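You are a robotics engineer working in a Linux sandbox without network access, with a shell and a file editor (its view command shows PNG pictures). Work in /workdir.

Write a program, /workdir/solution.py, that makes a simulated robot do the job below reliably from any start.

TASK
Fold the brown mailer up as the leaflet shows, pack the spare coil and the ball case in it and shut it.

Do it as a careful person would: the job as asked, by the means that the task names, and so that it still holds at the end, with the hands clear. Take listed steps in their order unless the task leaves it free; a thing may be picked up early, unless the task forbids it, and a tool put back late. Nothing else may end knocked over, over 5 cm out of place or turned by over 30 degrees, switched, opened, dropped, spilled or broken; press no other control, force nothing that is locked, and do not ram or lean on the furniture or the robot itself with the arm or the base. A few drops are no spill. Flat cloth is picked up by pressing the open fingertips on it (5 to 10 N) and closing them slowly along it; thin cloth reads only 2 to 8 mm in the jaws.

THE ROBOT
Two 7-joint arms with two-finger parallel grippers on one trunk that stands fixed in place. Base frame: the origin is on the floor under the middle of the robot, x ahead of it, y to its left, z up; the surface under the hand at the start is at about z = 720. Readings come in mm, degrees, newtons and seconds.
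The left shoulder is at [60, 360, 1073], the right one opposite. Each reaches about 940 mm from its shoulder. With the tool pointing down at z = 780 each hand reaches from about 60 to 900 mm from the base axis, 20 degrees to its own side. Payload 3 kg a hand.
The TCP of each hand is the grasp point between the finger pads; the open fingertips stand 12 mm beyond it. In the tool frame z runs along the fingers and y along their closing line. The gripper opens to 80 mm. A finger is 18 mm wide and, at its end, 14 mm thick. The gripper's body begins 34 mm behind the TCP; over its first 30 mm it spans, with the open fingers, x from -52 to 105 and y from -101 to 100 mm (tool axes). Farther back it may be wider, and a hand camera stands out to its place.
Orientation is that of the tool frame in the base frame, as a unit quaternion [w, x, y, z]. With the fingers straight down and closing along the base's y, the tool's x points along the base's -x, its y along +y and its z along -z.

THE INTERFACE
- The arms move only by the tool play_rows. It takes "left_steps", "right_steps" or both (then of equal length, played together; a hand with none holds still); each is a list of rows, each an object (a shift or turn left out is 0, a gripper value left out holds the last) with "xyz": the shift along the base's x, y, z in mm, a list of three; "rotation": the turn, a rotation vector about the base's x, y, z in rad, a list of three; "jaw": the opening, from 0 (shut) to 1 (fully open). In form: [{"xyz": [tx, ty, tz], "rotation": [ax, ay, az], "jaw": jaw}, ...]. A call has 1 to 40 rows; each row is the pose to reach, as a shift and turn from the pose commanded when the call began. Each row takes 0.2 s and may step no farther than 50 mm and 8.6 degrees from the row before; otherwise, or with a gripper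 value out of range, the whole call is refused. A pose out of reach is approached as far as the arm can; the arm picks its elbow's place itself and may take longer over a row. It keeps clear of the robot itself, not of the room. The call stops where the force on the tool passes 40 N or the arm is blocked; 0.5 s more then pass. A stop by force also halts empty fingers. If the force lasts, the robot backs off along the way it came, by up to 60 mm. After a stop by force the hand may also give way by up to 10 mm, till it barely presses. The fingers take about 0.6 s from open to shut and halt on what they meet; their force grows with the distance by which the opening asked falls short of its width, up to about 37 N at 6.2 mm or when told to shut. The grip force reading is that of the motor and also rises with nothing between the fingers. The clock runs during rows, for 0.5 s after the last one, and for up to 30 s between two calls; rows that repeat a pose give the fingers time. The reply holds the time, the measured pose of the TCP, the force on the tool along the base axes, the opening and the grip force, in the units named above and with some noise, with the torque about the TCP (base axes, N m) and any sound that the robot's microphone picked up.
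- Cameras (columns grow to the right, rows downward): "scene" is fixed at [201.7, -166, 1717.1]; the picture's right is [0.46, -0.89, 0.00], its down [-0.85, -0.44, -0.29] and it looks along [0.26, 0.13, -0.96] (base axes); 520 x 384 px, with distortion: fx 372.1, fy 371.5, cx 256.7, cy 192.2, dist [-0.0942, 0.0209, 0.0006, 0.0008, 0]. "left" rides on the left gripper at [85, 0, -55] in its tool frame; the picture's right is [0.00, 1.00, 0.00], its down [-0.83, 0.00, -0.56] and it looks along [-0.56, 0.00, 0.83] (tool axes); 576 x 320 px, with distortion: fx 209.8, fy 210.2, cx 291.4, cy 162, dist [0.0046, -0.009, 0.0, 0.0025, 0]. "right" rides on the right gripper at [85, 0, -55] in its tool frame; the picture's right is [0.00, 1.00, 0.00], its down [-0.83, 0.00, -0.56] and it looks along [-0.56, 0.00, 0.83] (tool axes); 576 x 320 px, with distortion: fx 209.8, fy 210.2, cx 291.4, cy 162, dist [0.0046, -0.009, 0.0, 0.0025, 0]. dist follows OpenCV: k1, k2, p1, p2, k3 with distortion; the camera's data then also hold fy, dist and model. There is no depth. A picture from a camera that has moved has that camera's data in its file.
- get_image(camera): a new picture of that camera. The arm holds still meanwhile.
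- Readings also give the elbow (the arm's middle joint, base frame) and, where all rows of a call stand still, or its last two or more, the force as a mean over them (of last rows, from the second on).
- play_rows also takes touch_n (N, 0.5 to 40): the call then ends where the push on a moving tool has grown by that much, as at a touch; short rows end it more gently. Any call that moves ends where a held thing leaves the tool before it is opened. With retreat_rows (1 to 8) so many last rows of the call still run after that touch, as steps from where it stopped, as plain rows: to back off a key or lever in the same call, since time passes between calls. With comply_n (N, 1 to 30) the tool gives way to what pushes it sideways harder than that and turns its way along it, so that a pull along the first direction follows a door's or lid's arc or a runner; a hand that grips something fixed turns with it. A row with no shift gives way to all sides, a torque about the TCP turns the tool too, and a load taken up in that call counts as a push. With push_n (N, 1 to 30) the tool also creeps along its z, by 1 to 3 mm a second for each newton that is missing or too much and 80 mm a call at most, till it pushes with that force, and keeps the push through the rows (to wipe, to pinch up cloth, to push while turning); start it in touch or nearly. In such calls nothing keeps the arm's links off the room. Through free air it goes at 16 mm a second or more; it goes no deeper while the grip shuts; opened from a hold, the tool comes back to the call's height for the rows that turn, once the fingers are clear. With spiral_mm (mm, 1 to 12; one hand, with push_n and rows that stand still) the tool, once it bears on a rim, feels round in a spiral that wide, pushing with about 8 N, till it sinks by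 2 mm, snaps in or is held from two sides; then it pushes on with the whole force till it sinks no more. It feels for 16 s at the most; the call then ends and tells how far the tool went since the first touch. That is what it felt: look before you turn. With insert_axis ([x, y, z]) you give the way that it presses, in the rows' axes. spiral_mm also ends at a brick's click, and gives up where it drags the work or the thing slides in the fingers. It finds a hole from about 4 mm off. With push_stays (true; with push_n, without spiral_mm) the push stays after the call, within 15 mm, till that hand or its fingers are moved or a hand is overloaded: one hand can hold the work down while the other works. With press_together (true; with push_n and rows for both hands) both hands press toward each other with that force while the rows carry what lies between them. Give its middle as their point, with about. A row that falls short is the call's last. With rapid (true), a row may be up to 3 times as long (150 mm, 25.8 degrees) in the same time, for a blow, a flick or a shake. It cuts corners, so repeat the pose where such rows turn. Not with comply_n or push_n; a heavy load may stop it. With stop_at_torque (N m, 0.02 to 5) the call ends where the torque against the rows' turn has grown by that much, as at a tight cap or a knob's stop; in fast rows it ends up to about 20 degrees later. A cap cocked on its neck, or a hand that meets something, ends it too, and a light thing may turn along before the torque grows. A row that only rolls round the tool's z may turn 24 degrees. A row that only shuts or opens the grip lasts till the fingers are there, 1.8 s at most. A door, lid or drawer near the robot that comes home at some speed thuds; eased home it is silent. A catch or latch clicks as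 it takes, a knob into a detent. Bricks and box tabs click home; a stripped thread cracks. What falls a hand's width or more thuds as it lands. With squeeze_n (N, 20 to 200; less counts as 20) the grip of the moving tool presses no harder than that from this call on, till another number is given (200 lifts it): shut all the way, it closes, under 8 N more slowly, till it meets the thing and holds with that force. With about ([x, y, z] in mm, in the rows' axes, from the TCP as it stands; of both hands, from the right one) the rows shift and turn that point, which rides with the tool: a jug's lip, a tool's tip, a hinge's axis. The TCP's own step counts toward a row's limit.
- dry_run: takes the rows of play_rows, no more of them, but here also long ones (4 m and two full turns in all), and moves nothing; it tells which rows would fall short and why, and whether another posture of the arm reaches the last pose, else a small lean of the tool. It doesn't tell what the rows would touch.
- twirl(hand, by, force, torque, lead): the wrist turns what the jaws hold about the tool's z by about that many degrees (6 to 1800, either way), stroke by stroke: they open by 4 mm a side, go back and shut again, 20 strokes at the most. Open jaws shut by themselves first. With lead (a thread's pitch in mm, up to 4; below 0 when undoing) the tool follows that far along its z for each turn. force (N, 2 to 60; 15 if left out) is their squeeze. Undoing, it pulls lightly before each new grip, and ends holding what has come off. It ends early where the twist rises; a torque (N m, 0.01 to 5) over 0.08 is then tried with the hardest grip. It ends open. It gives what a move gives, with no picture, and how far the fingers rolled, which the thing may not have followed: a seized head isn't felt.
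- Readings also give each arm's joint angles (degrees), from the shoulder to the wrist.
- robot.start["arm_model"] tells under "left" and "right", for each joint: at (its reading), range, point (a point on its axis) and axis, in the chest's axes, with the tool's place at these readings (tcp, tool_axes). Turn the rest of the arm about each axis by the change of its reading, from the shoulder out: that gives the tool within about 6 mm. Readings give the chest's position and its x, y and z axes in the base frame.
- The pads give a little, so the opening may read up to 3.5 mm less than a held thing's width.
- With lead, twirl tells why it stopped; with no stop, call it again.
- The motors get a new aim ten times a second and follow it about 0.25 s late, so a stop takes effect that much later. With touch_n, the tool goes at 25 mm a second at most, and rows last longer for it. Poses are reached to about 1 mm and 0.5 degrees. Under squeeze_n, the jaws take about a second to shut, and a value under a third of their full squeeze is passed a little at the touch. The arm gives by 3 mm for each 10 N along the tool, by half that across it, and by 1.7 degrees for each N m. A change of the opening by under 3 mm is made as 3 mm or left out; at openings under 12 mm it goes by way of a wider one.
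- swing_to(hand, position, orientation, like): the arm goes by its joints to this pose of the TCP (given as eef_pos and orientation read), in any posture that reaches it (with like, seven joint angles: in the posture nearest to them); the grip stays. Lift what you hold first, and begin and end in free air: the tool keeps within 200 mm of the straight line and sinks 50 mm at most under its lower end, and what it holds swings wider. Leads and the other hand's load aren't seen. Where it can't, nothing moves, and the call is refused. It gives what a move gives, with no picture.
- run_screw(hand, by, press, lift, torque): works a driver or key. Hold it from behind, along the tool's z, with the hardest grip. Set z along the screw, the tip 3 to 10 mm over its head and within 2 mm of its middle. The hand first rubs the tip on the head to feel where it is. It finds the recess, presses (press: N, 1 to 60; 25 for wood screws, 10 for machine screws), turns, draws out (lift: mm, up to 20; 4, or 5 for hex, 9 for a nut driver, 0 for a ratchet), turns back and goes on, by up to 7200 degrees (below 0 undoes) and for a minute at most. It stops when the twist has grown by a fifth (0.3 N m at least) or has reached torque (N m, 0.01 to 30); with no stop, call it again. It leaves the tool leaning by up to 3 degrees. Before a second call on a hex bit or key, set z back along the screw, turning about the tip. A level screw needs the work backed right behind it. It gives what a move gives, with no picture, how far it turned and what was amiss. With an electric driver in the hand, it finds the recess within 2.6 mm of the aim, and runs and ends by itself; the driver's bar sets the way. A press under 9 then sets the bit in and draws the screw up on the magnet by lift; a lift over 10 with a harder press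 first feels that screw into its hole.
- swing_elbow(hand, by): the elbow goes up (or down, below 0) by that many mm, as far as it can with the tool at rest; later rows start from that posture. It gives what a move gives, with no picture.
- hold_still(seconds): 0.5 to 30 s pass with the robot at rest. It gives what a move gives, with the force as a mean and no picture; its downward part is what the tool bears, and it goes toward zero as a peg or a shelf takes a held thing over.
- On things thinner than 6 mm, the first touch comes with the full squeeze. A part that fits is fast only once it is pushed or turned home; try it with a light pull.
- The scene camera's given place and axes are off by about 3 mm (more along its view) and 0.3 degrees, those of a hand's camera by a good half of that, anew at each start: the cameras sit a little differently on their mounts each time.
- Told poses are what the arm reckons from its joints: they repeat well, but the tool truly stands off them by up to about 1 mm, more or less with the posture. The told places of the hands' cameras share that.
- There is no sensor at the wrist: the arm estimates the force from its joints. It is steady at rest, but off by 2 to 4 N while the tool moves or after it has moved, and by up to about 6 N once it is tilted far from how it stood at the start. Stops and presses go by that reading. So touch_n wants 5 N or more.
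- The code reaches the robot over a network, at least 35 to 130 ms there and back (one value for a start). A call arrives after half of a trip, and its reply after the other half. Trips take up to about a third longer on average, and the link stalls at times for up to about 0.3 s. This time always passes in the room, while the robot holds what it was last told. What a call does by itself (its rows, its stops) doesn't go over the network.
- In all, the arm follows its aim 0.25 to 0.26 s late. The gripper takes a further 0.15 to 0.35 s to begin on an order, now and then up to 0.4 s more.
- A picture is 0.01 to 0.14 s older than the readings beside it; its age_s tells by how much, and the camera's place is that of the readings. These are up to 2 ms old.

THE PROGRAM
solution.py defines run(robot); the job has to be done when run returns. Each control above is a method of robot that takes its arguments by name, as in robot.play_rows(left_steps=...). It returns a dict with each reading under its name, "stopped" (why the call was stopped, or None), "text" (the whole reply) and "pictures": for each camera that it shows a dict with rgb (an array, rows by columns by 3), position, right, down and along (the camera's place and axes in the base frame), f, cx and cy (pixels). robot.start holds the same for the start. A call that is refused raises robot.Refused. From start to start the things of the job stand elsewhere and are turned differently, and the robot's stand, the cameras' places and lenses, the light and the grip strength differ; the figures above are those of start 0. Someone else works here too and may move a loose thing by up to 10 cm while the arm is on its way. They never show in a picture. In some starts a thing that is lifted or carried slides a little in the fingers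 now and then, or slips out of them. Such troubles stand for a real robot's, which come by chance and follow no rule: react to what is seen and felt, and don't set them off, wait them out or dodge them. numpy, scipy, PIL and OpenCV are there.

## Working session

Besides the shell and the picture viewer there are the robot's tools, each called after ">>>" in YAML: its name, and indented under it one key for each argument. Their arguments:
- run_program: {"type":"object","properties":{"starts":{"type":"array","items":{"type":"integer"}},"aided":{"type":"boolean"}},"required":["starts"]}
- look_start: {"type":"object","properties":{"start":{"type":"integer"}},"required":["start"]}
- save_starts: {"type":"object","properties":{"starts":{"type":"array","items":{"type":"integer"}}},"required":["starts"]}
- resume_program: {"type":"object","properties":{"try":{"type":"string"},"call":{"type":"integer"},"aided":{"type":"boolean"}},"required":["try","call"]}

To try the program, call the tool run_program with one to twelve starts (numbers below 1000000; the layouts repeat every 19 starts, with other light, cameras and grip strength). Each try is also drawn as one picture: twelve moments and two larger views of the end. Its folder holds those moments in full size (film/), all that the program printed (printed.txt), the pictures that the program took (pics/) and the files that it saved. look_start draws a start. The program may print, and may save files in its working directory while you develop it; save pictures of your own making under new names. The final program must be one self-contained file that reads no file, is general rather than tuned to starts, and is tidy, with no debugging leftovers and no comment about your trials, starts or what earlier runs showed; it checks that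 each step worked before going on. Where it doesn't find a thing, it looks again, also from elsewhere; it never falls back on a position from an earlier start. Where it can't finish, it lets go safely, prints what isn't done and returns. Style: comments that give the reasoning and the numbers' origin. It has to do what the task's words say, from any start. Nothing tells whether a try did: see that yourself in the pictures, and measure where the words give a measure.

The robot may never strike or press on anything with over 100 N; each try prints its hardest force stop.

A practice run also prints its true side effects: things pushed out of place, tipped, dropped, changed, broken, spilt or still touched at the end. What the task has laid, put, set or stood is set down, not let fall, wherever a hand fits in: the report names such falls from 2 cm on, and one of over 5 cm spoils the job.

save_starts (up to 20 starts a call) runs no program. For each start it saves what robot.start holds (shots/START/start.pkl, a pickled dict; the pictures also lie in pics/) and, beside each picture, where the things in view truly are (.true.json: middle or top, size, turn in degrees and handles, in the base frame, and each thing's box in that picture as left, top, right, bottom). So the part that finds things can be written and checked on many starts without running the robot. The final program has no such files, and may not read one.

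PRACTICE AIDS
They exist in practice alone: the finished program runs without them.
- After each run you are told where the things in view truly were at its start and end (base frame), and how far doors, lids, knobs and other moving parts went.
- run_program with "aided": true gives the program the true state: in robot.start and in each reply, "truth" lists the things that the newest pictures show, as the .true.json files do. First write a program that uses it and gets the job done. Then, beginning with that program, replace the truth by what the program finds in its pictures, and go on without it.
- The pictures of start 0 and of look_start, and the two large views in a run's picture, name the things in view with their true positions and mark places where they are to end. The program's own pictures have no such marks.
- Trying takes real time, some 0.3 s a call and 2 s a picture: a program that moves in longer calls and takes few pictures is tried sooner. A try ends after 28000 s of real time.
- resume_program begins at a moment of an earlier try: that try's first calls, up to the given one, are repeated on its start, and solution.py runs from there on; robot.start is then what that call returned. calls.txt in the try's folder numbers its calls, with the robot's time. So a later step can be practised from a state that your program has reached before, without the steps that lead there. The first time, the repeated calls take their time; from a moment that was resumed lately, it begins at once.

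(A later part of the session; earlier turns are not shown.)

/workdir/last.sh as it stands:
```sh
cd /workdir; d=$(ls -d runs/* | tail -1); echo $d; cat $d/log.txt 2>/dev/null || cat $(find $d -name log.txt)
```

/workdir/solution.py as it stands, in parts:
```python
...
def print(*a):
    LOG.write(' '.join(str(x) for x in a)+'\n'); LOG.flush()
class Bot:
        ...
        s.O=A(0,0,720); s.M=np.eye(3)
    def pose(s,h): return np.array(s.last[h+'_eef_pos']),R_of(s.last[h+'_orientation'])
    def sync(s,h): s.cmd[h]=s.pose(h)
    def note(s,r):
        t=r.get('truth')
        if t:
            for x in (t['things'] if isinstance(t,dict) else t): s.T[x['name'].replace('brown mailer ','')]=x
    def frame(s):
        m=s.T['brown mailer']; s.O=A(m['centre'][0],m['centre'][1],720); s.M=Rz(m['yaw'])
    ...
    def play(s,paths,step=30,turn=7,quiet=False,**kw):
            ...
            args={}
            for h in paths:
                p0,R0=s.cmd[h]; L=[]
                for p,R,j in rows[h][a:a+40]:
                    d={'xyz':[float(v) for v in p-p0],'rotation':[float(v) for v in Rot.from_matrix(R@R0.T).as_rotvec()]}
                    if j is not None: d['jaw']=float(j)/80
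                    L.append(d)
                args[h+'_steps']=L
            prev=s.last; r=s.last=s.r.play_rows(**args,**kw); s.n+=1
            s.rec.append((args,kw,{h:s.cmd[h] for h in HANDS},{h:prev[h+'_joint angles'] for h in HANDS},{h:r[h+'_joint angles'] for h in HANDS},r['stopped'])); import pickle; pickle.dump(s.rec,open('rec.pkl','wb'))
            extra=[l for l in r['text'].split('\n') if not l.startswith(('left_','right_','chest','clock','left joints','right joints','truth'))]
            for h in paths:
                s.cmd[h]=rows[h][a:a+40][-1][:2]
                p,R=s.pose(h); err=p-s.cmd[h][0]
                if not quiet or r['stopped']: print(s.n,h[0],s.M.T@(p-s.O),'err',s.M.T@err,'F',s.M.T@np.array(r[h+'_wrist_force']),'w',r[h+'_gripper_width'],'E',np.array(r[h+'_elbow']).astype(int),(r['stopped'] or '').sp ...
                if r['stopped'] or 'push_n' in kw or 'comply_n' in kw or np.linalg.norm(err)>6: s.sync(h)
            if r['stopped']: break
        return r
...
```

```bash
mkdir -p /workdir/dev/src && cd /workdir && cat > dev/src/10_motion.py <<'E'
import numpy as np
from scipy.spatial.transform import Rotation

TABLE = 720.0
SHOULDER = {"left": np.array([60.0, 360.0]), "right": np.array([60.0, -360.0])}
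OTHER = {"left": "right", "right": "left"}
TIP = 12.0          # the fingertips stand this far beyond the TCP
HALF_FINGER = 9.0   # half a finger's width
CARD = 2.8

HALF_BASE_X, HALF_BASE_Y = 88.3, 52.4
WALL = 61.0
LID = 102.0
TUCK = 54.0
EAR_HINGE = 85.0
WALL_TOP = 6.6
INNER_WALL = 57.0


def vec(*values):
    return np.array(values, float)


def heading(degrees):
    return vec(np.cos(np.radians(degrees)), np.sin(np.radians(degrees)))


def turned(v, degrees):
    c, s = heading(degrees)
    v = np.asarray(v, float)
    return np.stack([c * v[..., 0] - s * v[..., 1], s * v[..., 0] + c * v[..., 1]], -1)


def wrap(degrees, middle=0.0):
    return (degrees - middle + 180) % 360 - 180 + middle


class Trouble(Exception):
    """A step did not go as planned."""


class Pose:
    def __init__(self, xy, z, camera, lean=(0, 0), jaw=None):
        self.xy, self.z, self.camera = np.array(xy, float), float(z), float(camera)
        self.lean, self.jaw = np.array(lean, float), jaw

    def but(self, **changes):
        return Pose(**{**vars(self), **changes})

    def position(self):
        return vec(*self.xy, TABLE + self.z)

    def rotation(self):
        tilt = Rotation.from_rotvec(vec(-self.lean[1], self.lean[0], 0), degrees=True)
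        return tilt * Rotation.from_euler("xz", [180, self.camera], degrees=True)

    def on_tip(self):
        """The pose that puts the fingertips, not the TCP, at this place."""
        back = -TIP * self.rotation().apply([0, 0, 1])
        return self.but(xy=self.xy + back[:2], z=self.z + back[2])

    def toward(self, other, part):
        return Pose(*(a + (b - a) * part for a, b in zip(
            (self.xy, self.z, self.camera, self.lean), (other.xy, other.z, other.camera, other.lean))),
            other.jaw if None in (self.jaw, other.jaw) else self.jaw + (other.jaw - self.jaw) * part)


class Frame:
    def __init__(self, xy=(0, 0), yaw=0.0):
        self.xy, self.yaw = np.array(xy, float), float(yaw)

    def point(self, xy):
        return self.xy + turned(xy, self.yaw)

    def local(self, xy):
        return turned(np.asarray(xy) - self.xy, -self.yaw)

    def pose(self, pose):
        return pose.but(xy=self.point(pose.xy), camera=pose.camera + self.yaw, lean=turned(pose.lean, self.yaw))

    def local_pose(self, pose):
        return pose.but(xy=self.local(pose.xy), camera=pose.camera - self.yaw, lean=turned(pose.lean, -self.yaw))


ROOM = Frame()


class Arms:
    def __init__(self, robot):
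        self.robot, self.reading = robot, robot.start
        self.aim = {hand: self.measured(hand) for hand in SHOULDER}

    def measured(self, hand, frame=ROOM):
        x, y, z = self.reading[hand + "_eef_pos"]
        rotation = Rotation.from_quat(np.roll(self.reading[hand + "_orientation"], -1))
        up = -rotation.apply([0, 0, 1])
        angle = np.degrees(np.arccos(np.clip(up[2], -1, 1)))
        lean = up[:2] * angle / max(np.hypot(*up[:2]), 1e-9)
        side = (Pose((0, 0), 0, 0, lean).rotation().inv() * rotation).apply([1, 0, 0])
        camera = -np.degrees(np.arctan2(side[1], side[0]))
        return frame.local_pose(self.in_range(hand, Pose((x, y), z - TABLE, camera, lean)))

    def width(self, hand):
        return self.reading[hand + "_gripper_width"]

    def at(self, hand, frame=ROOM):
        return frame.local_pose(self.aim[hand])

    @staticmethod
    def in_range(hand, pose):
        dx, dy = pose.xy - SHOULDER[hand]
        return pose.but(camera=wrap(pose.camera, np.degrees(np.arctan2(dy, dx)) - 135))

    def rows(self, paths, frame, step, turn):
        rows = {hand: [] for hand in paths}
        now = {hand: self.aim[hand] for hand in paths}
        for i in range(max(map(len, paths.values()))):
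            goal = {hand: self.in_range(hand, frame.pose(path[min(i, len(path) - 1)])) for hand, path in paths.items()}
            count = 1
            for hand in paths:
                a, b = now[hand], goal[hand]
                angle = np.hypot(b.camera - a.camera, np.linalg.norm(b.lean - a.lean))
                count = max(count, np.linalg.norm(b.position() - a.position()) / step, angle / turn)
            count = int(np.ceil(count - 1e-6))
            for hand in paths:
                rows[hand] += [now[hand].toward(goal[hand], k / count) for k in range(1, count + 1)]
            now = goal
        return rows

    def move(self, paths, frame=ROOM, step=40.0, turn=8.0, **options):
        rows = self.rows(paths, frame, step, turn)
        for first in range(0, len(next(iter(rows.values()))), 40):
            steps = {}
            for hand in rows:
                start = self.aim[hand]
                steps[hand + "_steps"] = [
                    {"xyz": (pose.position() - start.position()).tolist(),
                     "rotation": (pose.rotation() * start.rotation().inv()).as_rotvec().tolist(),
                     **({} if pose.jaw is None else {"jaw": float(np.clip(pose.jaw / 80, 0, 1))})}
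                    for pose in rows[hand][first:first + 40]]
            self.reading = self.robot.play_rows(**steps, **options)
            for hand in rows:
                self.aim[hand] = rows[hand][first:first + 40][-1]
            if self.reading["stopped"] or "out of reach" in self.reading["text"]:
                for hand in rows:
                    self.aim[hand] = self.measured(hand)
                raise Trouble(self.reading["stopped"] or "a hand could not reach its place")

    def wait(self, seconds):
        self.reading = self.robot.hold_still(seconds=seconds)

    def travel(self, goals, frame=ROOM, height=110.0, **options):
        """Up, across and down again."""
        paths = {}
        for hand, goal in goals.items():
            now = self.at(hand, frame)
            paths[hand] = [now.but(z=max(now.z, height), jaw=None), goal.but(z=max(goal.z, height)), goal]
        self.move(paths, frame, **options)

    def grip(self, hand, jaw, **options):
        self.aim[hand] = self.aim[hand].but(jaw=jaw)
        self.move({hand: [self.aim[hand]]}, **options)
        return self.width(hand)

E
cat > dev/src/50_job.py <<'E'

class Job:
    def __init__(self, robot):
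        self.arms = Arms(robot)
        self.box = Frame()

    def go(self, hand, *poses, **options):
        self.arms.move({hand: list(poses)}, self.box, **options)

    def note(self, *a):
        pass

    def press(self, hand):
        """Lower a hand that hovers over the card until it presses with about 15 N."""
        self.go(hand, self.arms.at(hand, self.box).but(z=TIP + CARD - 4.0), step=2)

    def raise_flap(self, hand, hinge, out, length, angle, seconds):
        def finger(reach, z):
            return Pose(hinge + (reach + HALF_FINGER) * heading(out), z + TIP, out, jaw=0)

        def on_edge(degrees, radius, below):
            c, s = heading(degrees)
            return finger(radius * c, radius * s - below)

        def on_face(degrees, radius):
            c, s = heading(degrees)
            return finger(radius * c + CARD / 2 * s, CARD / 2 + radius * s - CARD / 2 * c)

        self.go(hand, finger(length + 7, -0.3), finger(length - 4.5, -0.3), step=3)
        self.go(hand, *(on_edge(a, length - 4.5, 0.3) for a in (5, 10, 15, 20, 25)))
        self.arms.wait(2.5)
        self.note("lift")
        self.go(hand, finger(length + 8, 22), finger(length + 8, 4), step=10)
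        self.go(hand, finger(length + 4, 0.5), finger(length - 3, 0.5),
                *(on_edge(a, length - 3, 7) for a in range(10, 81, 10)),
                *(on_face(a, r) for a, r in zip(np.linspace(90, angle, 5), np.linspace(length - 13, length - 20, 5))), step=7)
        self.arms.wait(seconds)
        self.note("over")
        self.go(hand, on_face(100, length - 15), finger(length / 2 + 5, length - 10), step=12)

    def front_wall(self):
        self.arms.travel({"left": Pose((-18, 25), 22, 90, (0, 20), jaw=30),
                          "right": Pose((30, -HALF_BASE_Y - WALL - 16), 22, -90, jaw=0)}, self.box)
        self.press("left")
        self.raise_flap("right", vec(30, -HALF_BASE_Y), -90, WALL, 125, 5)
        self.note("front wall")

    def tuck_flap(self):
        hinge = HALF_BASE_Y + WALL + LID
        self.arms.travel({"left": Pose((-24, hinge + TUCK + 16), 22, 90, jaw=0)}, self.box)
        self.arms.travel({"right": Pose((24, hinge - 72), 22, -90, (0, -20), jaw=30)}, self.box)
        self.press("right")
        self.raise_flap("left", vec(-24, hinge), 90, TUCK, 125, 5)
        self.note("tuck")

    def back_wall(self):
        x, grip_height = -45.0, 40.0
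        axis = vec(HALF_BASE_Y, CARD / 2)

        def flap(at, lean):
            y, z = at + grip_height * heading(90 - lean)
            return Pose((x, y), z, 180, (0, lean))

        def straight(degrees, lean, stretch=1.5):
            return flap(axis + (WALL + LID + stretch) * heading(degrees), lean)

        def ridge(degrees, z, lean):
            top = axis + WALL * heading(degrees)
            return flap(vec(top[0] + np.sqrt(LID ** 2 - (top[1] - z) ** 2), z), lean)

        self.arms.travel({"right": Pose((x + 10, 10), 22, -90, jaw=30)}, self.box)
        self.press("right")
        self.arms.travel({"left": straight(0, 0, 0).but(jaw=70)}, self.box)
        self.arms.grip("left", 0)
        self.note("pinched")
        self.go("left", *(straight(a, -a / 3) for a in range(0, 61, 6)), step=15)
        self.arms.wait(7)
        self.note("up")
        self.go("left", *(straight(a, 25 - a * 0.75) for a in range(54, 5, -6)), step=20)
        self.note("down")
        self.go("left", *(ridge(a, 18, 25 - a / 3) for a in (20, 30, 40, 50, 60)), step=8)
        self.arms.wait(4)
        self.note("ridge")
        self.take_front_wall("right", 1)
        self.go("left", *(ridge(a, z, 5) for a, z in ((70, 18), (80, 20), (90, 24), (100, 28), (110, 32), (120, 36), (128, 38), (136, 40))), step=8)
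        self.arms.wait(9)
        self.note("over")
        self.go("left", *(ridge(a, 40, 0) for a in (120, 105, 90, 80)), step=15)
        self.arms.grip("left", 50)
        self.go("left", self.arms.at("left", self.box).but(z=160))
        self.note("back wall")

    def take_front_wall(self, hand, side):
        hold = Pose((side * 60, -HALF_BASE_Y), 42, 90 - side * 90, (side * 12, 0), jaw=70)
        self.arms.travel({hand: hold}, self.box)
        self.arms.grip(hand, 0)
        self.note("holder")

E
cat > dev/hook.py <<'E'

import pickle, os
LOG = open('log.txt', 'w')
np.set_printoptions(precision=1, suppress=True, linewidth=200)
def log(*a):
    LOG.write(' '.join(str(x) for x in a) + '\n'); LOG.flush()
class Proxy:
    def __init__(s, robot, n):
        s.r, s.n, s.start, s.Refused, s.T, s.rec = robot, n, robot.start, robot.Refused, {}, []
        s.seen(robot.start)
    def seen(s, r):
        t = r.get('truth'); s.new = {}
        if t:
            for x in (t['things'] if isinstance(t, dict) else t): s.new[x['name'].replace('brown mailer ', '')] = x
        s.T.update(s.new)
    def __getattr__(s, k):
        def f(**kw):
            r = getattr(s.r, k)(**kw); s.n += 1; s.seen(r); s.last = r
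            if k == 'play_rows':
                s.rec.append((s.n, kw, {h: r[h + '_joint angles'] for h in SHOULDER}, {h: (r[h + '_eef_pos'], r[h + '_orientation']) for h in SHOULDER}))
                extra = [l for l in r['text'].split('\n') if not l.startswith(('left_', 'right_', 'chest', 'clock', 'left joints', 'right joints', 'truth'))]
                if extra: log('   !', s.n, [e[:220] for e in extra])
            return r
        return f
def ini(k): return ''.join(w[0] for w in k.split())
def note(self, tag='', cams=None):
    p = self.arms.robot; T = {}
    for c in cams or CAMS:
        r = p.get_image(camera=c); T.update(p.new)
    m = T.get('brown mailer'); r = self.arms.reading
    s = '%d t=%.0f %s:' % (p.n, r['clock'], tag)
    if m: s += ' box%s z%.0f yaw%.0f tilt%s' % (self.box.local(m['centre'][:2]).round().astype(int), m['centre'][2] - 721, wrap(m['yaw'] - self.box.yaw), m['tilt'])
    log(s, ' '.join('%s=%.0f' % (ini(k), v['now']) for k, v in sorted(T.items()) if 'now' in v and abs(v['now']) > 1.5))
    s = '     '
    for h in SHOULDER:
        a, b = self.arms.measured(h, self.box), self.arms.at(h, self.box); F = np.array(r[h + '_wrist_force']); q = r[h + '_joint angles']
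        s += '%s(%.0f %.0f %.0f) e%s F%s w%.0f q567(%.0f %.0f %.0f) Ey%.0f | ' % (h[0], *a.xy, a.z, a.position() - b.position(), np.r_[turned(F[:2], -self.box.yaw), F[2]].round().astype(int), r[h + '_gripper_width'], *q[4:], r[h + '_elbow'][1])
    log(s)
Job.note = note
def true_frame(job, cams=('scene',)):
    p = job.arms.robot
    for c in cams: p.get_image(camera=c)
    m = p.T['brown mailer']; job.box = Frame(m['centre'][:2], m['yaw'])
def run(robot):
    p = Proxy(robot, CALL); job = Job(p)
    if STATE:
        st = pickle.loads(STATE)
        job.arms.aim = {h: Pose(**v) for h, v in st.pop('aim').items()}; job.box = Frame(**st.pop('box')); vars(job).update(st)
    try:
        for stage in STAGES:
            exec(stage, globals(), {'job': job, 'p': p})
            st = {k: v for k, v in vars(job).items() if k != 'arms'}
            st['box'] = vars(job.box); st['aim'] = {h: vars(v) for h, v in job.arms.aim.items()}
            pickle.dump(st, open('state_%d.pkl' % p.n, 'wb')); log('== call', p.n, 'after', stage)
    except Trouble as e:
        log('TROUBLE', e); job.note('trouble', ('scene', 'left', 'right'))
    finally:
        pickle.dump(p.rec, open('rec.pkl', 'wb'))
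E
cat > build.py <<'E'
"""build.py [--from RUN CALL] [--cams a,b] stage... : development build;  build.py final : the real one"""
import sys,glob
src=''.join(open(f).read() for f in sorted(glob.glob('dev/src/*.py')))
a=sys.argv[1:]
if a==['final']:
    open('solution.py','w').write(src); sys.exit()
call,state,cams=0,None,('scene',)
while a[0].startswith('--'):
    if a[0]=='--from':
        call=int(a[2]); state=open(glob.glob('runs/%s*/state_%d.pkl'%(a[1],call))[0],'rb').read(); a=a[3:]
    else: cams=tuple(a[1].split(',')); a=a[2:]
open('solution.py','w').write(src+'\nCALL=%d\nSTATE=%r\nCAMS=%r\nSTAGES=%r\n'%(call,state,cams,a)+open('dev/hook.py').read())
E
python3 - <<'E'
import sys; exec(open('/workdir/dev/src/10_motion.py').read())
p=Pose((500,0),30,-140,(10,-20)); q=p.rotation().as_quat()
class R: start={h+k:v for h in SHOULDER for k,v in (('_eef_pos',p.position()),('_orientation',np.roll(q,1)))}
print(vars(Arms(R).measured('left')), p.rotation().as_matrix().round(2), Pose((0,0),0,180).rotation().as_matrix().round(2))
E
python3 build.py 'true_frame(job,())' 'job.front_wall()' 'job.tuck_flap()' 'job.back_wall()'
```

```text
{'xy': array([500.,   0.]), 'z': 30.0, 'camera': -140.0, 'lean': array([ 10., -20.]), 'jaw': None} [[-0.77 -0.61 -0.17]
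 [-0.63  0.7   0.34]
 [-0.09  0.37 -0.92]] [[-1.  0.  0.]
 [ 0.  1.  0.]
 [ 0.  0. -1.]]
```

>>> run_program:
  starts: [5]
  aided: true

```text
start 5: the program ran to its end; ended at 8 s after 6 calls; force stops 1, the hardest at 40 N; side effects: spares is still touched; picture: runs/021_start5/film.png
truly, at the start (base frame, mm): brown mailer middle [447.0, -53.0, 721.0], turned -8.0 degrees; spare coil middle [482.0, 386.0, 729.0], turned -85.0 degrees; brown mailer inside top [447.0, -49.0, 723.0], turned -8.0 degrees; ball case middle [458.0, -287.0, 729.0], turned 129.0 degrees; brown mailer tuck flap middle [482.0, 187.0, 721.0], turned to -0.0 degrees (shut 90.0, open 0.0); brown mailer right lid wing middle [569.0, 96.0, 721.0], turned to 0.0 degrees (shut 90.0, open 0.0); brown mailer lid middle [471.0, 110.0, 721.0], turned to -0.0 degrees (shut 90.0, open 0.0); brown mailer right back ear middle [566.0, 12.0, 721.0], turned to 0.0 degrees (shut 90.0, open 0.0); brown mailer back wall middle [459.0, 29.0, 721.0], turned to -0.0 degrees (shut 90.0, open 0.0); brown mailer left lid wing middle [373.0, 124.0, 721.0], turned to 0.0 degrees (shut 90.0, open 0.0); leaflet middle [820.0, 39.0, 853.0], turned -89.0 degrees; brown mailer right front ear middle [542.0, -149.0, 721.0], turned to -0.0 degrees (shut 90.0, open 0.0); brown mailer left back ear middle [352.0, 44.0, 721.0], turned to 0.0 degrees (shut 90.0, open 0.0); brown mailer right outer wall middle [565.0, -70.0, 721.0], turned to -0.0 degrees (shut 90.0, open 0.0); brown mailer right wall top middle [598.0, -75.0, 721.0], turned to 0.0 degrees (shut 90.0, open 0.0); filament spool middle [820.0, -415.0, 752.0], turned -90.0 degrees
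truly, at the end (base frame, mm): brown mailer middle [447.0, -53.0, 721.0], turned -8.0 degrees; brown mailer inside top [448.0, -49.0, 723.0], turned -8.0 degrees; ball case middle [458.0, -287.0, 729.0], turned 129.0 degrees; brown mailer front wall middle [435.0, -135.0, 722.0], turned to -0.0 degrees (shut 90.0, open 0.0); brown mailer back wall middle [459.0, 29.0, 722.0], turned to 0.0 degrees (shut 90.0, open 0.0); brown mailer right front ear middle [542.0, -149.0, 722.0], turned to 0.0 degrees (shut 90.0, open 0.0); brown mailer left outer wall middle [329.0, -36.0, 722.0], turned to 0.0 degrees (shut 90.0, open 0.0); brown mailer left back ear middle [352.0, 43.0, 722.0], turned to 0.0 degrees (shut 90.0, open 0.0); brown mailer right back ear middle [566.0, 12.0, 722.0], turned to 0.0 degrees (shut 90.0, open 0.0); brown mailer left wall top middle [296.0, -31.0, 722.0], turned to -0.0 degrees (shut 90.0, open 0.0); brown mailer right outer wall middle [565.0, -70.0, 722.0], turned to 0.0 degrees (shut 90.0, open 0.0); brown mailer lid middle [471.0, 110.0, 722.0], turned to -0.0 degrees (shut 90.0, open 0.0); brown mailer left front ear middle [328.0, -118.0, 722.0], turned to 0.0 degrees (shut 90.0, open 0.0); brown mailer left inner wall middle [263.0, -26.0, 722.0], turned to -0.0 degrees (shut 90.0, open 0.0); brown mailer right wall top middle [598.0, -75.0, 722.0], turned to -0.0 degrees (shut 90.0, open 0.0); brown mailer right lid wing middle [569.0, 95.0, 722.0], turned to -0.0 degrees (shut 90.0, open 0.0)
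truly, parts that move: brown mailer tuck flap turns from 90 (shut) to 0 (open) degrees: -0 at the start, -0 to -0 on the way, -0 at the end; brown mailer right lid wing turns from 90 (shut) to 0 (open) degrees: 0 at the start, 0 to 0 on the way, -0 at the end; brown mailer lid turns from 90 (shut) to 0 (open) degrees: -0 at the start, -0 to -0 on the way, -0 at the end; brown mailer right back ear turns from 90 (shut) to 0 (open) degrees: 0 at the start, 0 to 0 on the way, 0 at the end; brown mailer back wall turns from 90 (shut) to 0 (open) degrees: -0 at the start, -0 to -0 on the way, 0 at the end; brown mailer left lid wing turns from 90 (shut) to 0 (open) degrees: 0 at the start, 0 to 0 on the way, 0 at the end; brown mailer right front ear turns from 90 (shut) to 0 (open) degrees: -0 at the start, -0 to -0 on the way, 0 at the end; brown mailer left back ear turns from 90 (shut) to 0 (open) degrees: 0 at the start, 0 to 0 on the way, 0 at the end
```

```bash
cd /workdir && ./last.sh
```

```text
runs/021_start5
== call 0 after true_frame(job,())
   ! 3 ['stops so far: 1, the hardest at 40 N', 'stopped in row 7 (right hand): the force on the tool passed its limit at 40 N (the readings are from after the stop); the commanded pose is now the measured one']
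TROUBLE stopped in row 7 (right hand): the force on the tool passed its limit at 40 N (the readings are from after the stop); the commanded pose is now the measured one
6 t=8 trouble: box[0 0] z0 yaw0 tilt0 
     l(-18 25 17) e[0.1 0.2 6.2] F[ 0 -1  2] w30 q567(12 2 -75) Ey257 | r(30 -124 13) e[0. 0. 0.] F[0 0 2] w10 q567(-14 7 -47) Ey-285 | 
```

```bash
cd /workdir && ls && ls dev dev/src && cat dev/src/10_motion.py && cat dev/src/50_job.py && cat dev/hook.py && cat build.py && cat last.sh
```

```text
a.png
build.py
dev
geo.py
last.sh
m1.png
m2.png
mont.py
pics
runs
shots
solution.py
start0
dev:
e1.py
hook.py
kin.py
lib0.py
rect.py
src
top.py

dev/src:
10_motion.py
50_job.py
import numpy as np
from scipy.spatial.transform import Rotation

TABLE = 720.0
SHOULDER = {"left": np.array([60.0, 360.0]), "right": np.array([60.0, -360.0])}
OTHER = {"left": "right", "right": "left"}
TIP = 12.0          # the fingertips stand this far beyond the TCP
HALF_FINGER = 9.0   # half a finger's width
CARD = 2.8

HALF_BASE_X, HALF_BASE_Y = 88.3, 52.4
WALL = 61.0
LID = 102.0
TUCK = 54.0
EAR_HINGE = 85.0
WALL_TOP = 6.6
INNER_WALL = 57.0


def vec(*values):
    return np.array(values, float)


def heading(degrees):
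    return vec(np.cos(np.radians(degrees)), np.sin(np.radians(degrees)))


def turned(v, degrees):
    c, s = heading(degrees)
    v = np.asarray(v, float)
    return np.stack([c * v[..., 0] - s * v[..., 1], s * v[..., 0] + c * v[..., 1]], -1)


def wrap(degrees, middle=0.0):
    return (degrees - middle + 180) % 360 - 180 + middle


class Trouble(Exception):
    """A step did not go as planned."""


class Pose:
    def __init__(self, xy, z, camera, lean=(0, 0), jaw=None):
        self.xy, self.z, self.camera = np.array(xy, float), float(z), float(camera)
        self.lean, self.jaw = np.array(lean, float), jaw

    def but(self, **changes):
        return Pose(**{**vars(self), **changes})

    def position(self):
        return vec(*self.xy, TABLE + self.z)

    def rotation(self):
        tilt = Rotation.from_rotvec(vec(-self.lean[1], self.lean[0], 0), degrees=True)
        return tilt * Rotation.from_euler("xz", [180, self.camera], degrees=True)

    def on_tip(self):
        """The pose that puts the fingertips, not the TCP, at this place."""
        back = -TIP * self.rotation().apply([0, 0, 1])
        return self.but(xy=self.xy + back[:2], z=self.z + back[2])

    def toward(self, other, part):
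        return Pose(*(a + (b - a) * part for a, b in zip(
            (self.xy, self.z, self.camera, self.lean), (other.xy, other.z, other.camera, other.lean))),
            other.jaw if None in (self.jaw, other.jaw) else self.jaw + (other.jaw - self.jaw) * part)


class Frame:
    def __init__(self, xy=(0, 0), yaw=0.0):
        self.xy, self.yaw = np.array(xy, float), float(yaw)

    def point(self, xy):
        return self.xy + turned(xy, self.yaw)

    def local(self, xy):
        return turned(np.asarray(xy) - self.xy, -self.yaw)

    def pose(self, pose):
        return pose.but(xy=self.point(pose.xy), camera=pose.camera + self.yaw, lean=turned(pose.lean, self.yaw))

    def local_pose(self, pose):
        return pose.but(xy=self.local(pose.xy), camera=pose.camera - self.yaw, lean=turned(pose.lean, -self.yaw))


ROOM = Frame()


class Arms:
    def __init__(self, robot):
        self.robot, self.reading = robot, robot.start
        self.aim = {hand: self.measured(hand) for hand in SHOULDER}

    def measured(self, hand, frame=ROOM):
        x, y, z = self.reading[hand + "_eef_pos"]
        rotation = Rotation.from_quat(np.roll(self.reading[hand + "_orientation"], -1))
        up = -rotation.apply([0, 0, 1])
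        angle = np.degrees(np.arccos(np.clip(up[2], -1, 1)))
        lean = up[:2] * angle / max(np.hypot(*up[:2]), 1e-9)
        side = (Pose((0, 0), 0, 0, lean).rotation().inv() * rotation).apply([1, 0, 0])
        camera = -np.degrees(np.arctan2(side[1], side[0]))
        return frame.local_pose(self.in_range(hand, Pose((x, y), z - TABLE, camera, lean)))

    def width(self, hand):
        return self.reading[hand + "_gripper_width"]

    def at(self, hand, frame=ROOM):
        return frame.local_pose(self.aim[hand])

    @staticmethod
    def in_range(hand, pose):
        dx, dy = pose.xy - SHOULDER[hand]
        return pose.but(camera=wrap(pose.camera, np.degrees(np.arctan2(dy, dx)) - 135))

    def rows(self, paths, frame, step, turn):
        rows = {hand: [] for hand in paths}
        now = {hand: self.aim[hand] for hand in paths}
        for i in range(max(map(len, paths.values()))):
            goal = {hand: self.in_range(hand, frame.pose(path[min(i, len(path) - 1)])) for hand, path in paths.items()}
            count = 1
            for hand in paths:
                a, b = now[hand], goal[hand]
                angle = np.hypot(b.camera - a.camera, np.linalg.norm(b.lean - a.lean))
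                count = max(count, np.linalg.norm(b.position() - a.position()) / step, angle / turn)
            count = int(np.ceil(count - 1e-6))
            for hand in paths:
                rows[hand] += [now[hand].toward(goal[hand], k / count) for k in range(1, count + 1)]
            now = goal
        return rows

    def move(self, paths, frame=ROOM, step=40.0, turn=8.0, **options):
        rows = self.rows(paths, frame, step, turn)
        for first in range(0, len(next(iter(rows.values()))), 40):
            steps = {}
            for hand in rows:
                start = self.aim[hand]
                steps[hand + "_steps"] = [
                    {"xyz": (pose.position() - start.position()).tolist(),
                     "rotation": (pose.rotation() * start.rotation().inv()).as_rotvec().tolist(),
                     **({} if pose.jaw is None else {"jaw": float(np.clip(pose.jaw / 80, 0, 1))})}
                    for pose in rows[hand][first:first + 40]]
            self.reading = self.robot.play_rows(**steps, **options)
            for hand in rows:
                self.aim[hand] = rows[hand][first:first + 40][-1]
            if self.reading["stopped"] or "out of reach" in self.reading["text"]:
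                for hand in rows:
                    self.aim[hand] = self.measured(hand)
                raise Trouble(self.reading["stopped"] or "a hand could not reach its place")

    def wait(self, seconds):
        self.reading = self.robot.hold_still(seconds=seconds)

    def travel(self, goals, frame=ROOM, height=110.0, **options):
        """Up, across and down again."""
        paths = {}
        for hand, goal in goals.items():
            now = self.at(hand, frame)
            paths[hand] = [now.but(z=max(now.z, height), jaw=None), goal.but(z=max(goal.z, height)), goal]
        self.move(paths, frame, **options)

    def grip(self, hand, jaw, **options):
        self.aim[hand] = self.aim[hand].but(jaw=jaw)
        self.move({hand: [self.aim[hand]]}, **options)
        return self.width(hand)


class Job:
    def __init__(self, robot):
        self.arms = Arms(robot)
        self.box = Frame()

    def go(self, hand, *poses, **options):
        self.arms.move({hand: list(poses)}, self.box, **options)

    def note(self, *a):
        pass

    def press(self, hand):
        """Lower a hand that hovers over the card until it presses with about 15 N."""
        self.go(hand, self.arms.at(hand, self.box).but(z=TIP + CARD - 4.0), step=2)

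    def raise_flap(self, hand, hinge, out, length, angle, seconds):
        def finger(reach, z):
            return Pose(hinge + (reach + HALF_FINGER) * heading(out), z + TIP, out, jaw=0)

        def on_edge(degrees, radius, below):
            c, s = heading(degrees)
            return finger(radius * c, radius * s - below)

        def on_face(degrees, radius):
            c, s = heading(degrees)
            return finger(radius * c + CARD / 2 * s, CARD / 2 + radius * s - CARD / 2 * c)

        self.go(hand, finger(length + 7, -0.3), finger(length - 4.5, -0.3), step=3)
        self.go(hand, *(on_edge(a, length - 4.5, 0.3) for a in (5, 10, 15, 20, 25)))
        self.arms.wait(2.5)
        self.note("lift")
        self.go(hand, finger(length + 8, 22), finger(length + 8, 4), step=10)
        self.go(hand, finger(length + 4, 0.5), finger(length - 3, 0.5),
                *(on_edge(a, length - 3, 7) for a in range(10, 81, 10)),
                *(on_face(a, r) for a, r in zip(np.linspace(90, angle, 5), np.linspace(length - 13, length - 20, 5))), step=7)
        self.arms.wait(seconds)
        self.note("over")
        self.go(hand, on_face(100, length - 15), finger(length / 2 + 5, length - 10), step=12)

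    def front_wall(self):
        self.arms.travel({"left": Pose((-18, 25), 22, 90, (0, 20), jaw=30),
                          "right": Pose((30, -HALF_BASE_Y - WALL - 16), 22, -90, jaw=0)}, self.box)
        self.press("left")
        self.raise_flap("right", vec(30, -HALF_BASE_Y), -90, WALL, 125, 5)
        self.note("front wall")

    def tuck_flap(self):
        hinge = HALF_BASE_Y + WALL + LID
        self.arms.travel({"left": Pose((-24, hinge + TUCK + 16), 22, 90, jaw=0)}, self.box)
        self.arms.travel({"right": Pose((24, hinge - 72), 22, -90, (0, -20), jaw=30)}, self.box)
        self.press("right")
        self.raise_flap("left", vec(-24, hinge), 90, TUCK, 125, 5)
        self.note("tuck")

    def back_wall(self):
        x, grip_height = -45.0, 40.0
        axis = vec(HALF_BASE_Y, CARD / 2)

        def flap(at, lean):
            y, z = at + grip_height * heading(90 - lean)
            return Pose((x, y), z, 180, (0, lean))

        def straight(degrees, lean, stretch=1.5):
            return flap(axis + (WALL + LID + stretch) * heading(degrees), lean)

        def ridge(degrees, z, lean):
            top = axis + WALL * heading(degrees)
            return flap(vec(top[0] + np.sqrt(LID ** 2 - (top[1] - z) ** 2), z), lean)

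        self.arms.travel({"right": Pose((x + 10, 10), 22, -90, jaw=30)}, self.box)
        self.press("right")
        self.arms.travel({"left": straight(0, 0, 0).but(jaw=70)}, self.box)
        self.arms.grip("left", 0)
        self.note("pinched")
        self.go("left", *(straight(a, -a / 3) for a in range(0, 61, 6)), step=15)
        self.arms.wait(7)
        self.note("up")
        self.go("left", *(straight(a, 25 - a * 0.75) for a in range(54, 5, -6)), step=20)
        self.note("down")
        self.go("left", *(ridge(a, 18, 25 - a / 3) for a in (20, 30, 40, 50, 60)), step=8)
        self.arms.wait(4)
        self.note("ridge")
        self.take_front_wall("right", 1)
        self.go("left", *(ridge(a, z, 5) for a, z in ((70, 18), (80, 20), (90, 24), (100, 28), (110, 32), (120, 36), (128, 38), (136, 40))), step=8)
        self.arms.wait(9)
        self.note("over")
        self.go("left", *(ridge(a, 40, 0) for a in (120, 105, 90, 80)), step=15)
        self.arms.grip("left", 50)
        self.go("left", self.arms.at("left", self.box).but(z=160))
        self.note("back wall")

    def take_front_wall(self, hand, side):
        hold = Pose((side * 60, -HALF_BASE_Y), 42, 90 - side * 90, (side * 12, 0), jaw=70)
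        self.arms.travel({hand: hold}, self.box)
        self.arms.grip(hand, 0)
        self.note("holder")


import pickle, os
LOG = open('log.txt', 'w')
np.set_printoptions(precision=1, suppress=True, linewidth=200)
def log(*a):
    LOG.write(' '.join(str(x) for x in a) + '\n'); LOG.flush()
class Proxy:
    def __init__(s, robot, n):
        s.r, s.n, s.start, s.Refused, s.T, s.rec = robot, n, robot.start, robot.Refused, {}, []
        s.seen(robot.start)
    def seen(s, r):
        t = r.get('truth'); s.new = {}
        if t:
            for x in (t['things'] if isinstance(t, dict) else t): s.new[x['name'].replace('brown mailer ', '')] = x
        s.T.update(s.new)
    def __getattr__(s, k):
        def f(**kw):
            r = getattr(s.r, k)(**kw); s.n += 1; s.seen(r); s.last = r
            if k == 'play_rows':
                s.rec.append((s.n, kw, {h: r[h + '_joint angles'] for h in SHOULDER}, {h: (r[h + '_eef_pos'], r[h + '_orientation']) for h in SHOULDER}))
                extra = [l for l in r['text'].split('\n') if not l.startswith(('left_', 'right_', 'chest', 'clock', 'left joints', 'right joints', 'truth'))]
                if extra: log('   !', s.n, [e[:220] for e in extra])
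            return r
        return f
def ini(k): return ''.join(w[0] for w in k.split())
def note(self, tag='', cams=None):
    p = self.arms.robot; T = {}
    for c in cams or CAMS:
        r = p.get_image(camera=c); T.update(p.new)
    m = T.get('brown mailer'); r = self.arms.reading
    s = '%d t=%.0f %s:' % (p.n, r['clock'], tag)
    if m: s += ' box%s z%.0f yaw%.0f tilt%s' % (self.box.local(m['centre'][:2]).round().astype(int), m['centre'][2] - 721, wrap(m['yaw'] - self.box.yaw), m['tilt'])
    log(s, ' '.join('%s=%.0f' % (ini(k), v['now']) for k, v in sorted(T.items()) if 'now' in v and abs(v['now']) > 1.5))
    s = '     '
    for h in SHOULDER:
        a, b = self.arms.measured(h, self.box), self.arms.at(h, self.box); F = np.array(r[h + '_wrist_force']); q = r[h + '_joint angles']
        s += '%s(%.0f %.0f %.0f) e%s F%s w%.0f q567(%.0f %.0f %.0f) Ey%.0f | ' % (h[0], *a.xy, a.z, a.position() - b.position(), np.r_[turned(F[:2], -self.box.yaw), F[2]].round().astype(int), r[h + '_gripper_width'], *q[4:], r[h + '_elbow'][1])
    log(s)
Job.note = note
def true_frame(job, cams=('scene',)):
    p = job.arms.robot
    for c in cams: p.get_image(camera=c)
    m = p.T['brown mailer']; job.box = Frame(m['centre'][:2], m['yaw'])
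def run(robot):
    p = Proxy(robot, CALL); job = Job(p)
    if STATE:
        st = pickle.loads(STATE)
        job.arms.aim = {h: Pose(**v) for h, v in st.pop('aim').items()}; job.box = Frame(**st.pop('box')); vars(job).update(st)
    try:
        for stage in STAGES:
            exec(stage, globals(), {'job': job, 'p': p})
            st = {k: v for k, v in vars(job).items() if k != 'arms'}
            st['box'] = vars(job.box); st['aim'] = {h: vars(v) for h, v in job.arms.aim.items()}
            pickle.dump(st, open('state_%d.pkl' % p.n, 'wb')); log('== call', p.n, 'after', stage)
    except Trouble as e:
        log('TROUBLE', e); job.note('trouble', ('scene', 'left', 'right'))
    finally:
        pickle.dump(p.rec, open('rec.pkl', 'wb'))
"""build.py [--from RUN CALL] [--cams a,b] stage... : development build;  build.py final : the real one"""
import sys,glob
src=''.join(open(f).read() for f in sorted(glob.glob('dev/src/*.py')))
a=sys.argv[1:]
if a==['final']:
    open('solution.py','w').write(src); sys.exit()
call,state,cams=0,None,('scene',)
while a[0].startswith('--'):
    if a[0]=='--from':
        call=int(a[2]); state=open(glob.glob('runs/%s*/state_%d.pkl'%(a[1],call))[0],'rb').read(); a=a[3:]
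    else: cams=tuple(a[1].split(',')); a=a[2:]
open('solution.py','w').write(src+'\nCALL=%d\nSTATE=%r\nCAMS=%r\nSTAGES=%r\n'%(call,state,cams,a)+open('dev/hook.py').read())
cd /workdir; d=$(ls -d runs/* | tail -1); echo $d; cat $d/log.txt 2>/dev/null || cat $(find $d -name log.txt)
```

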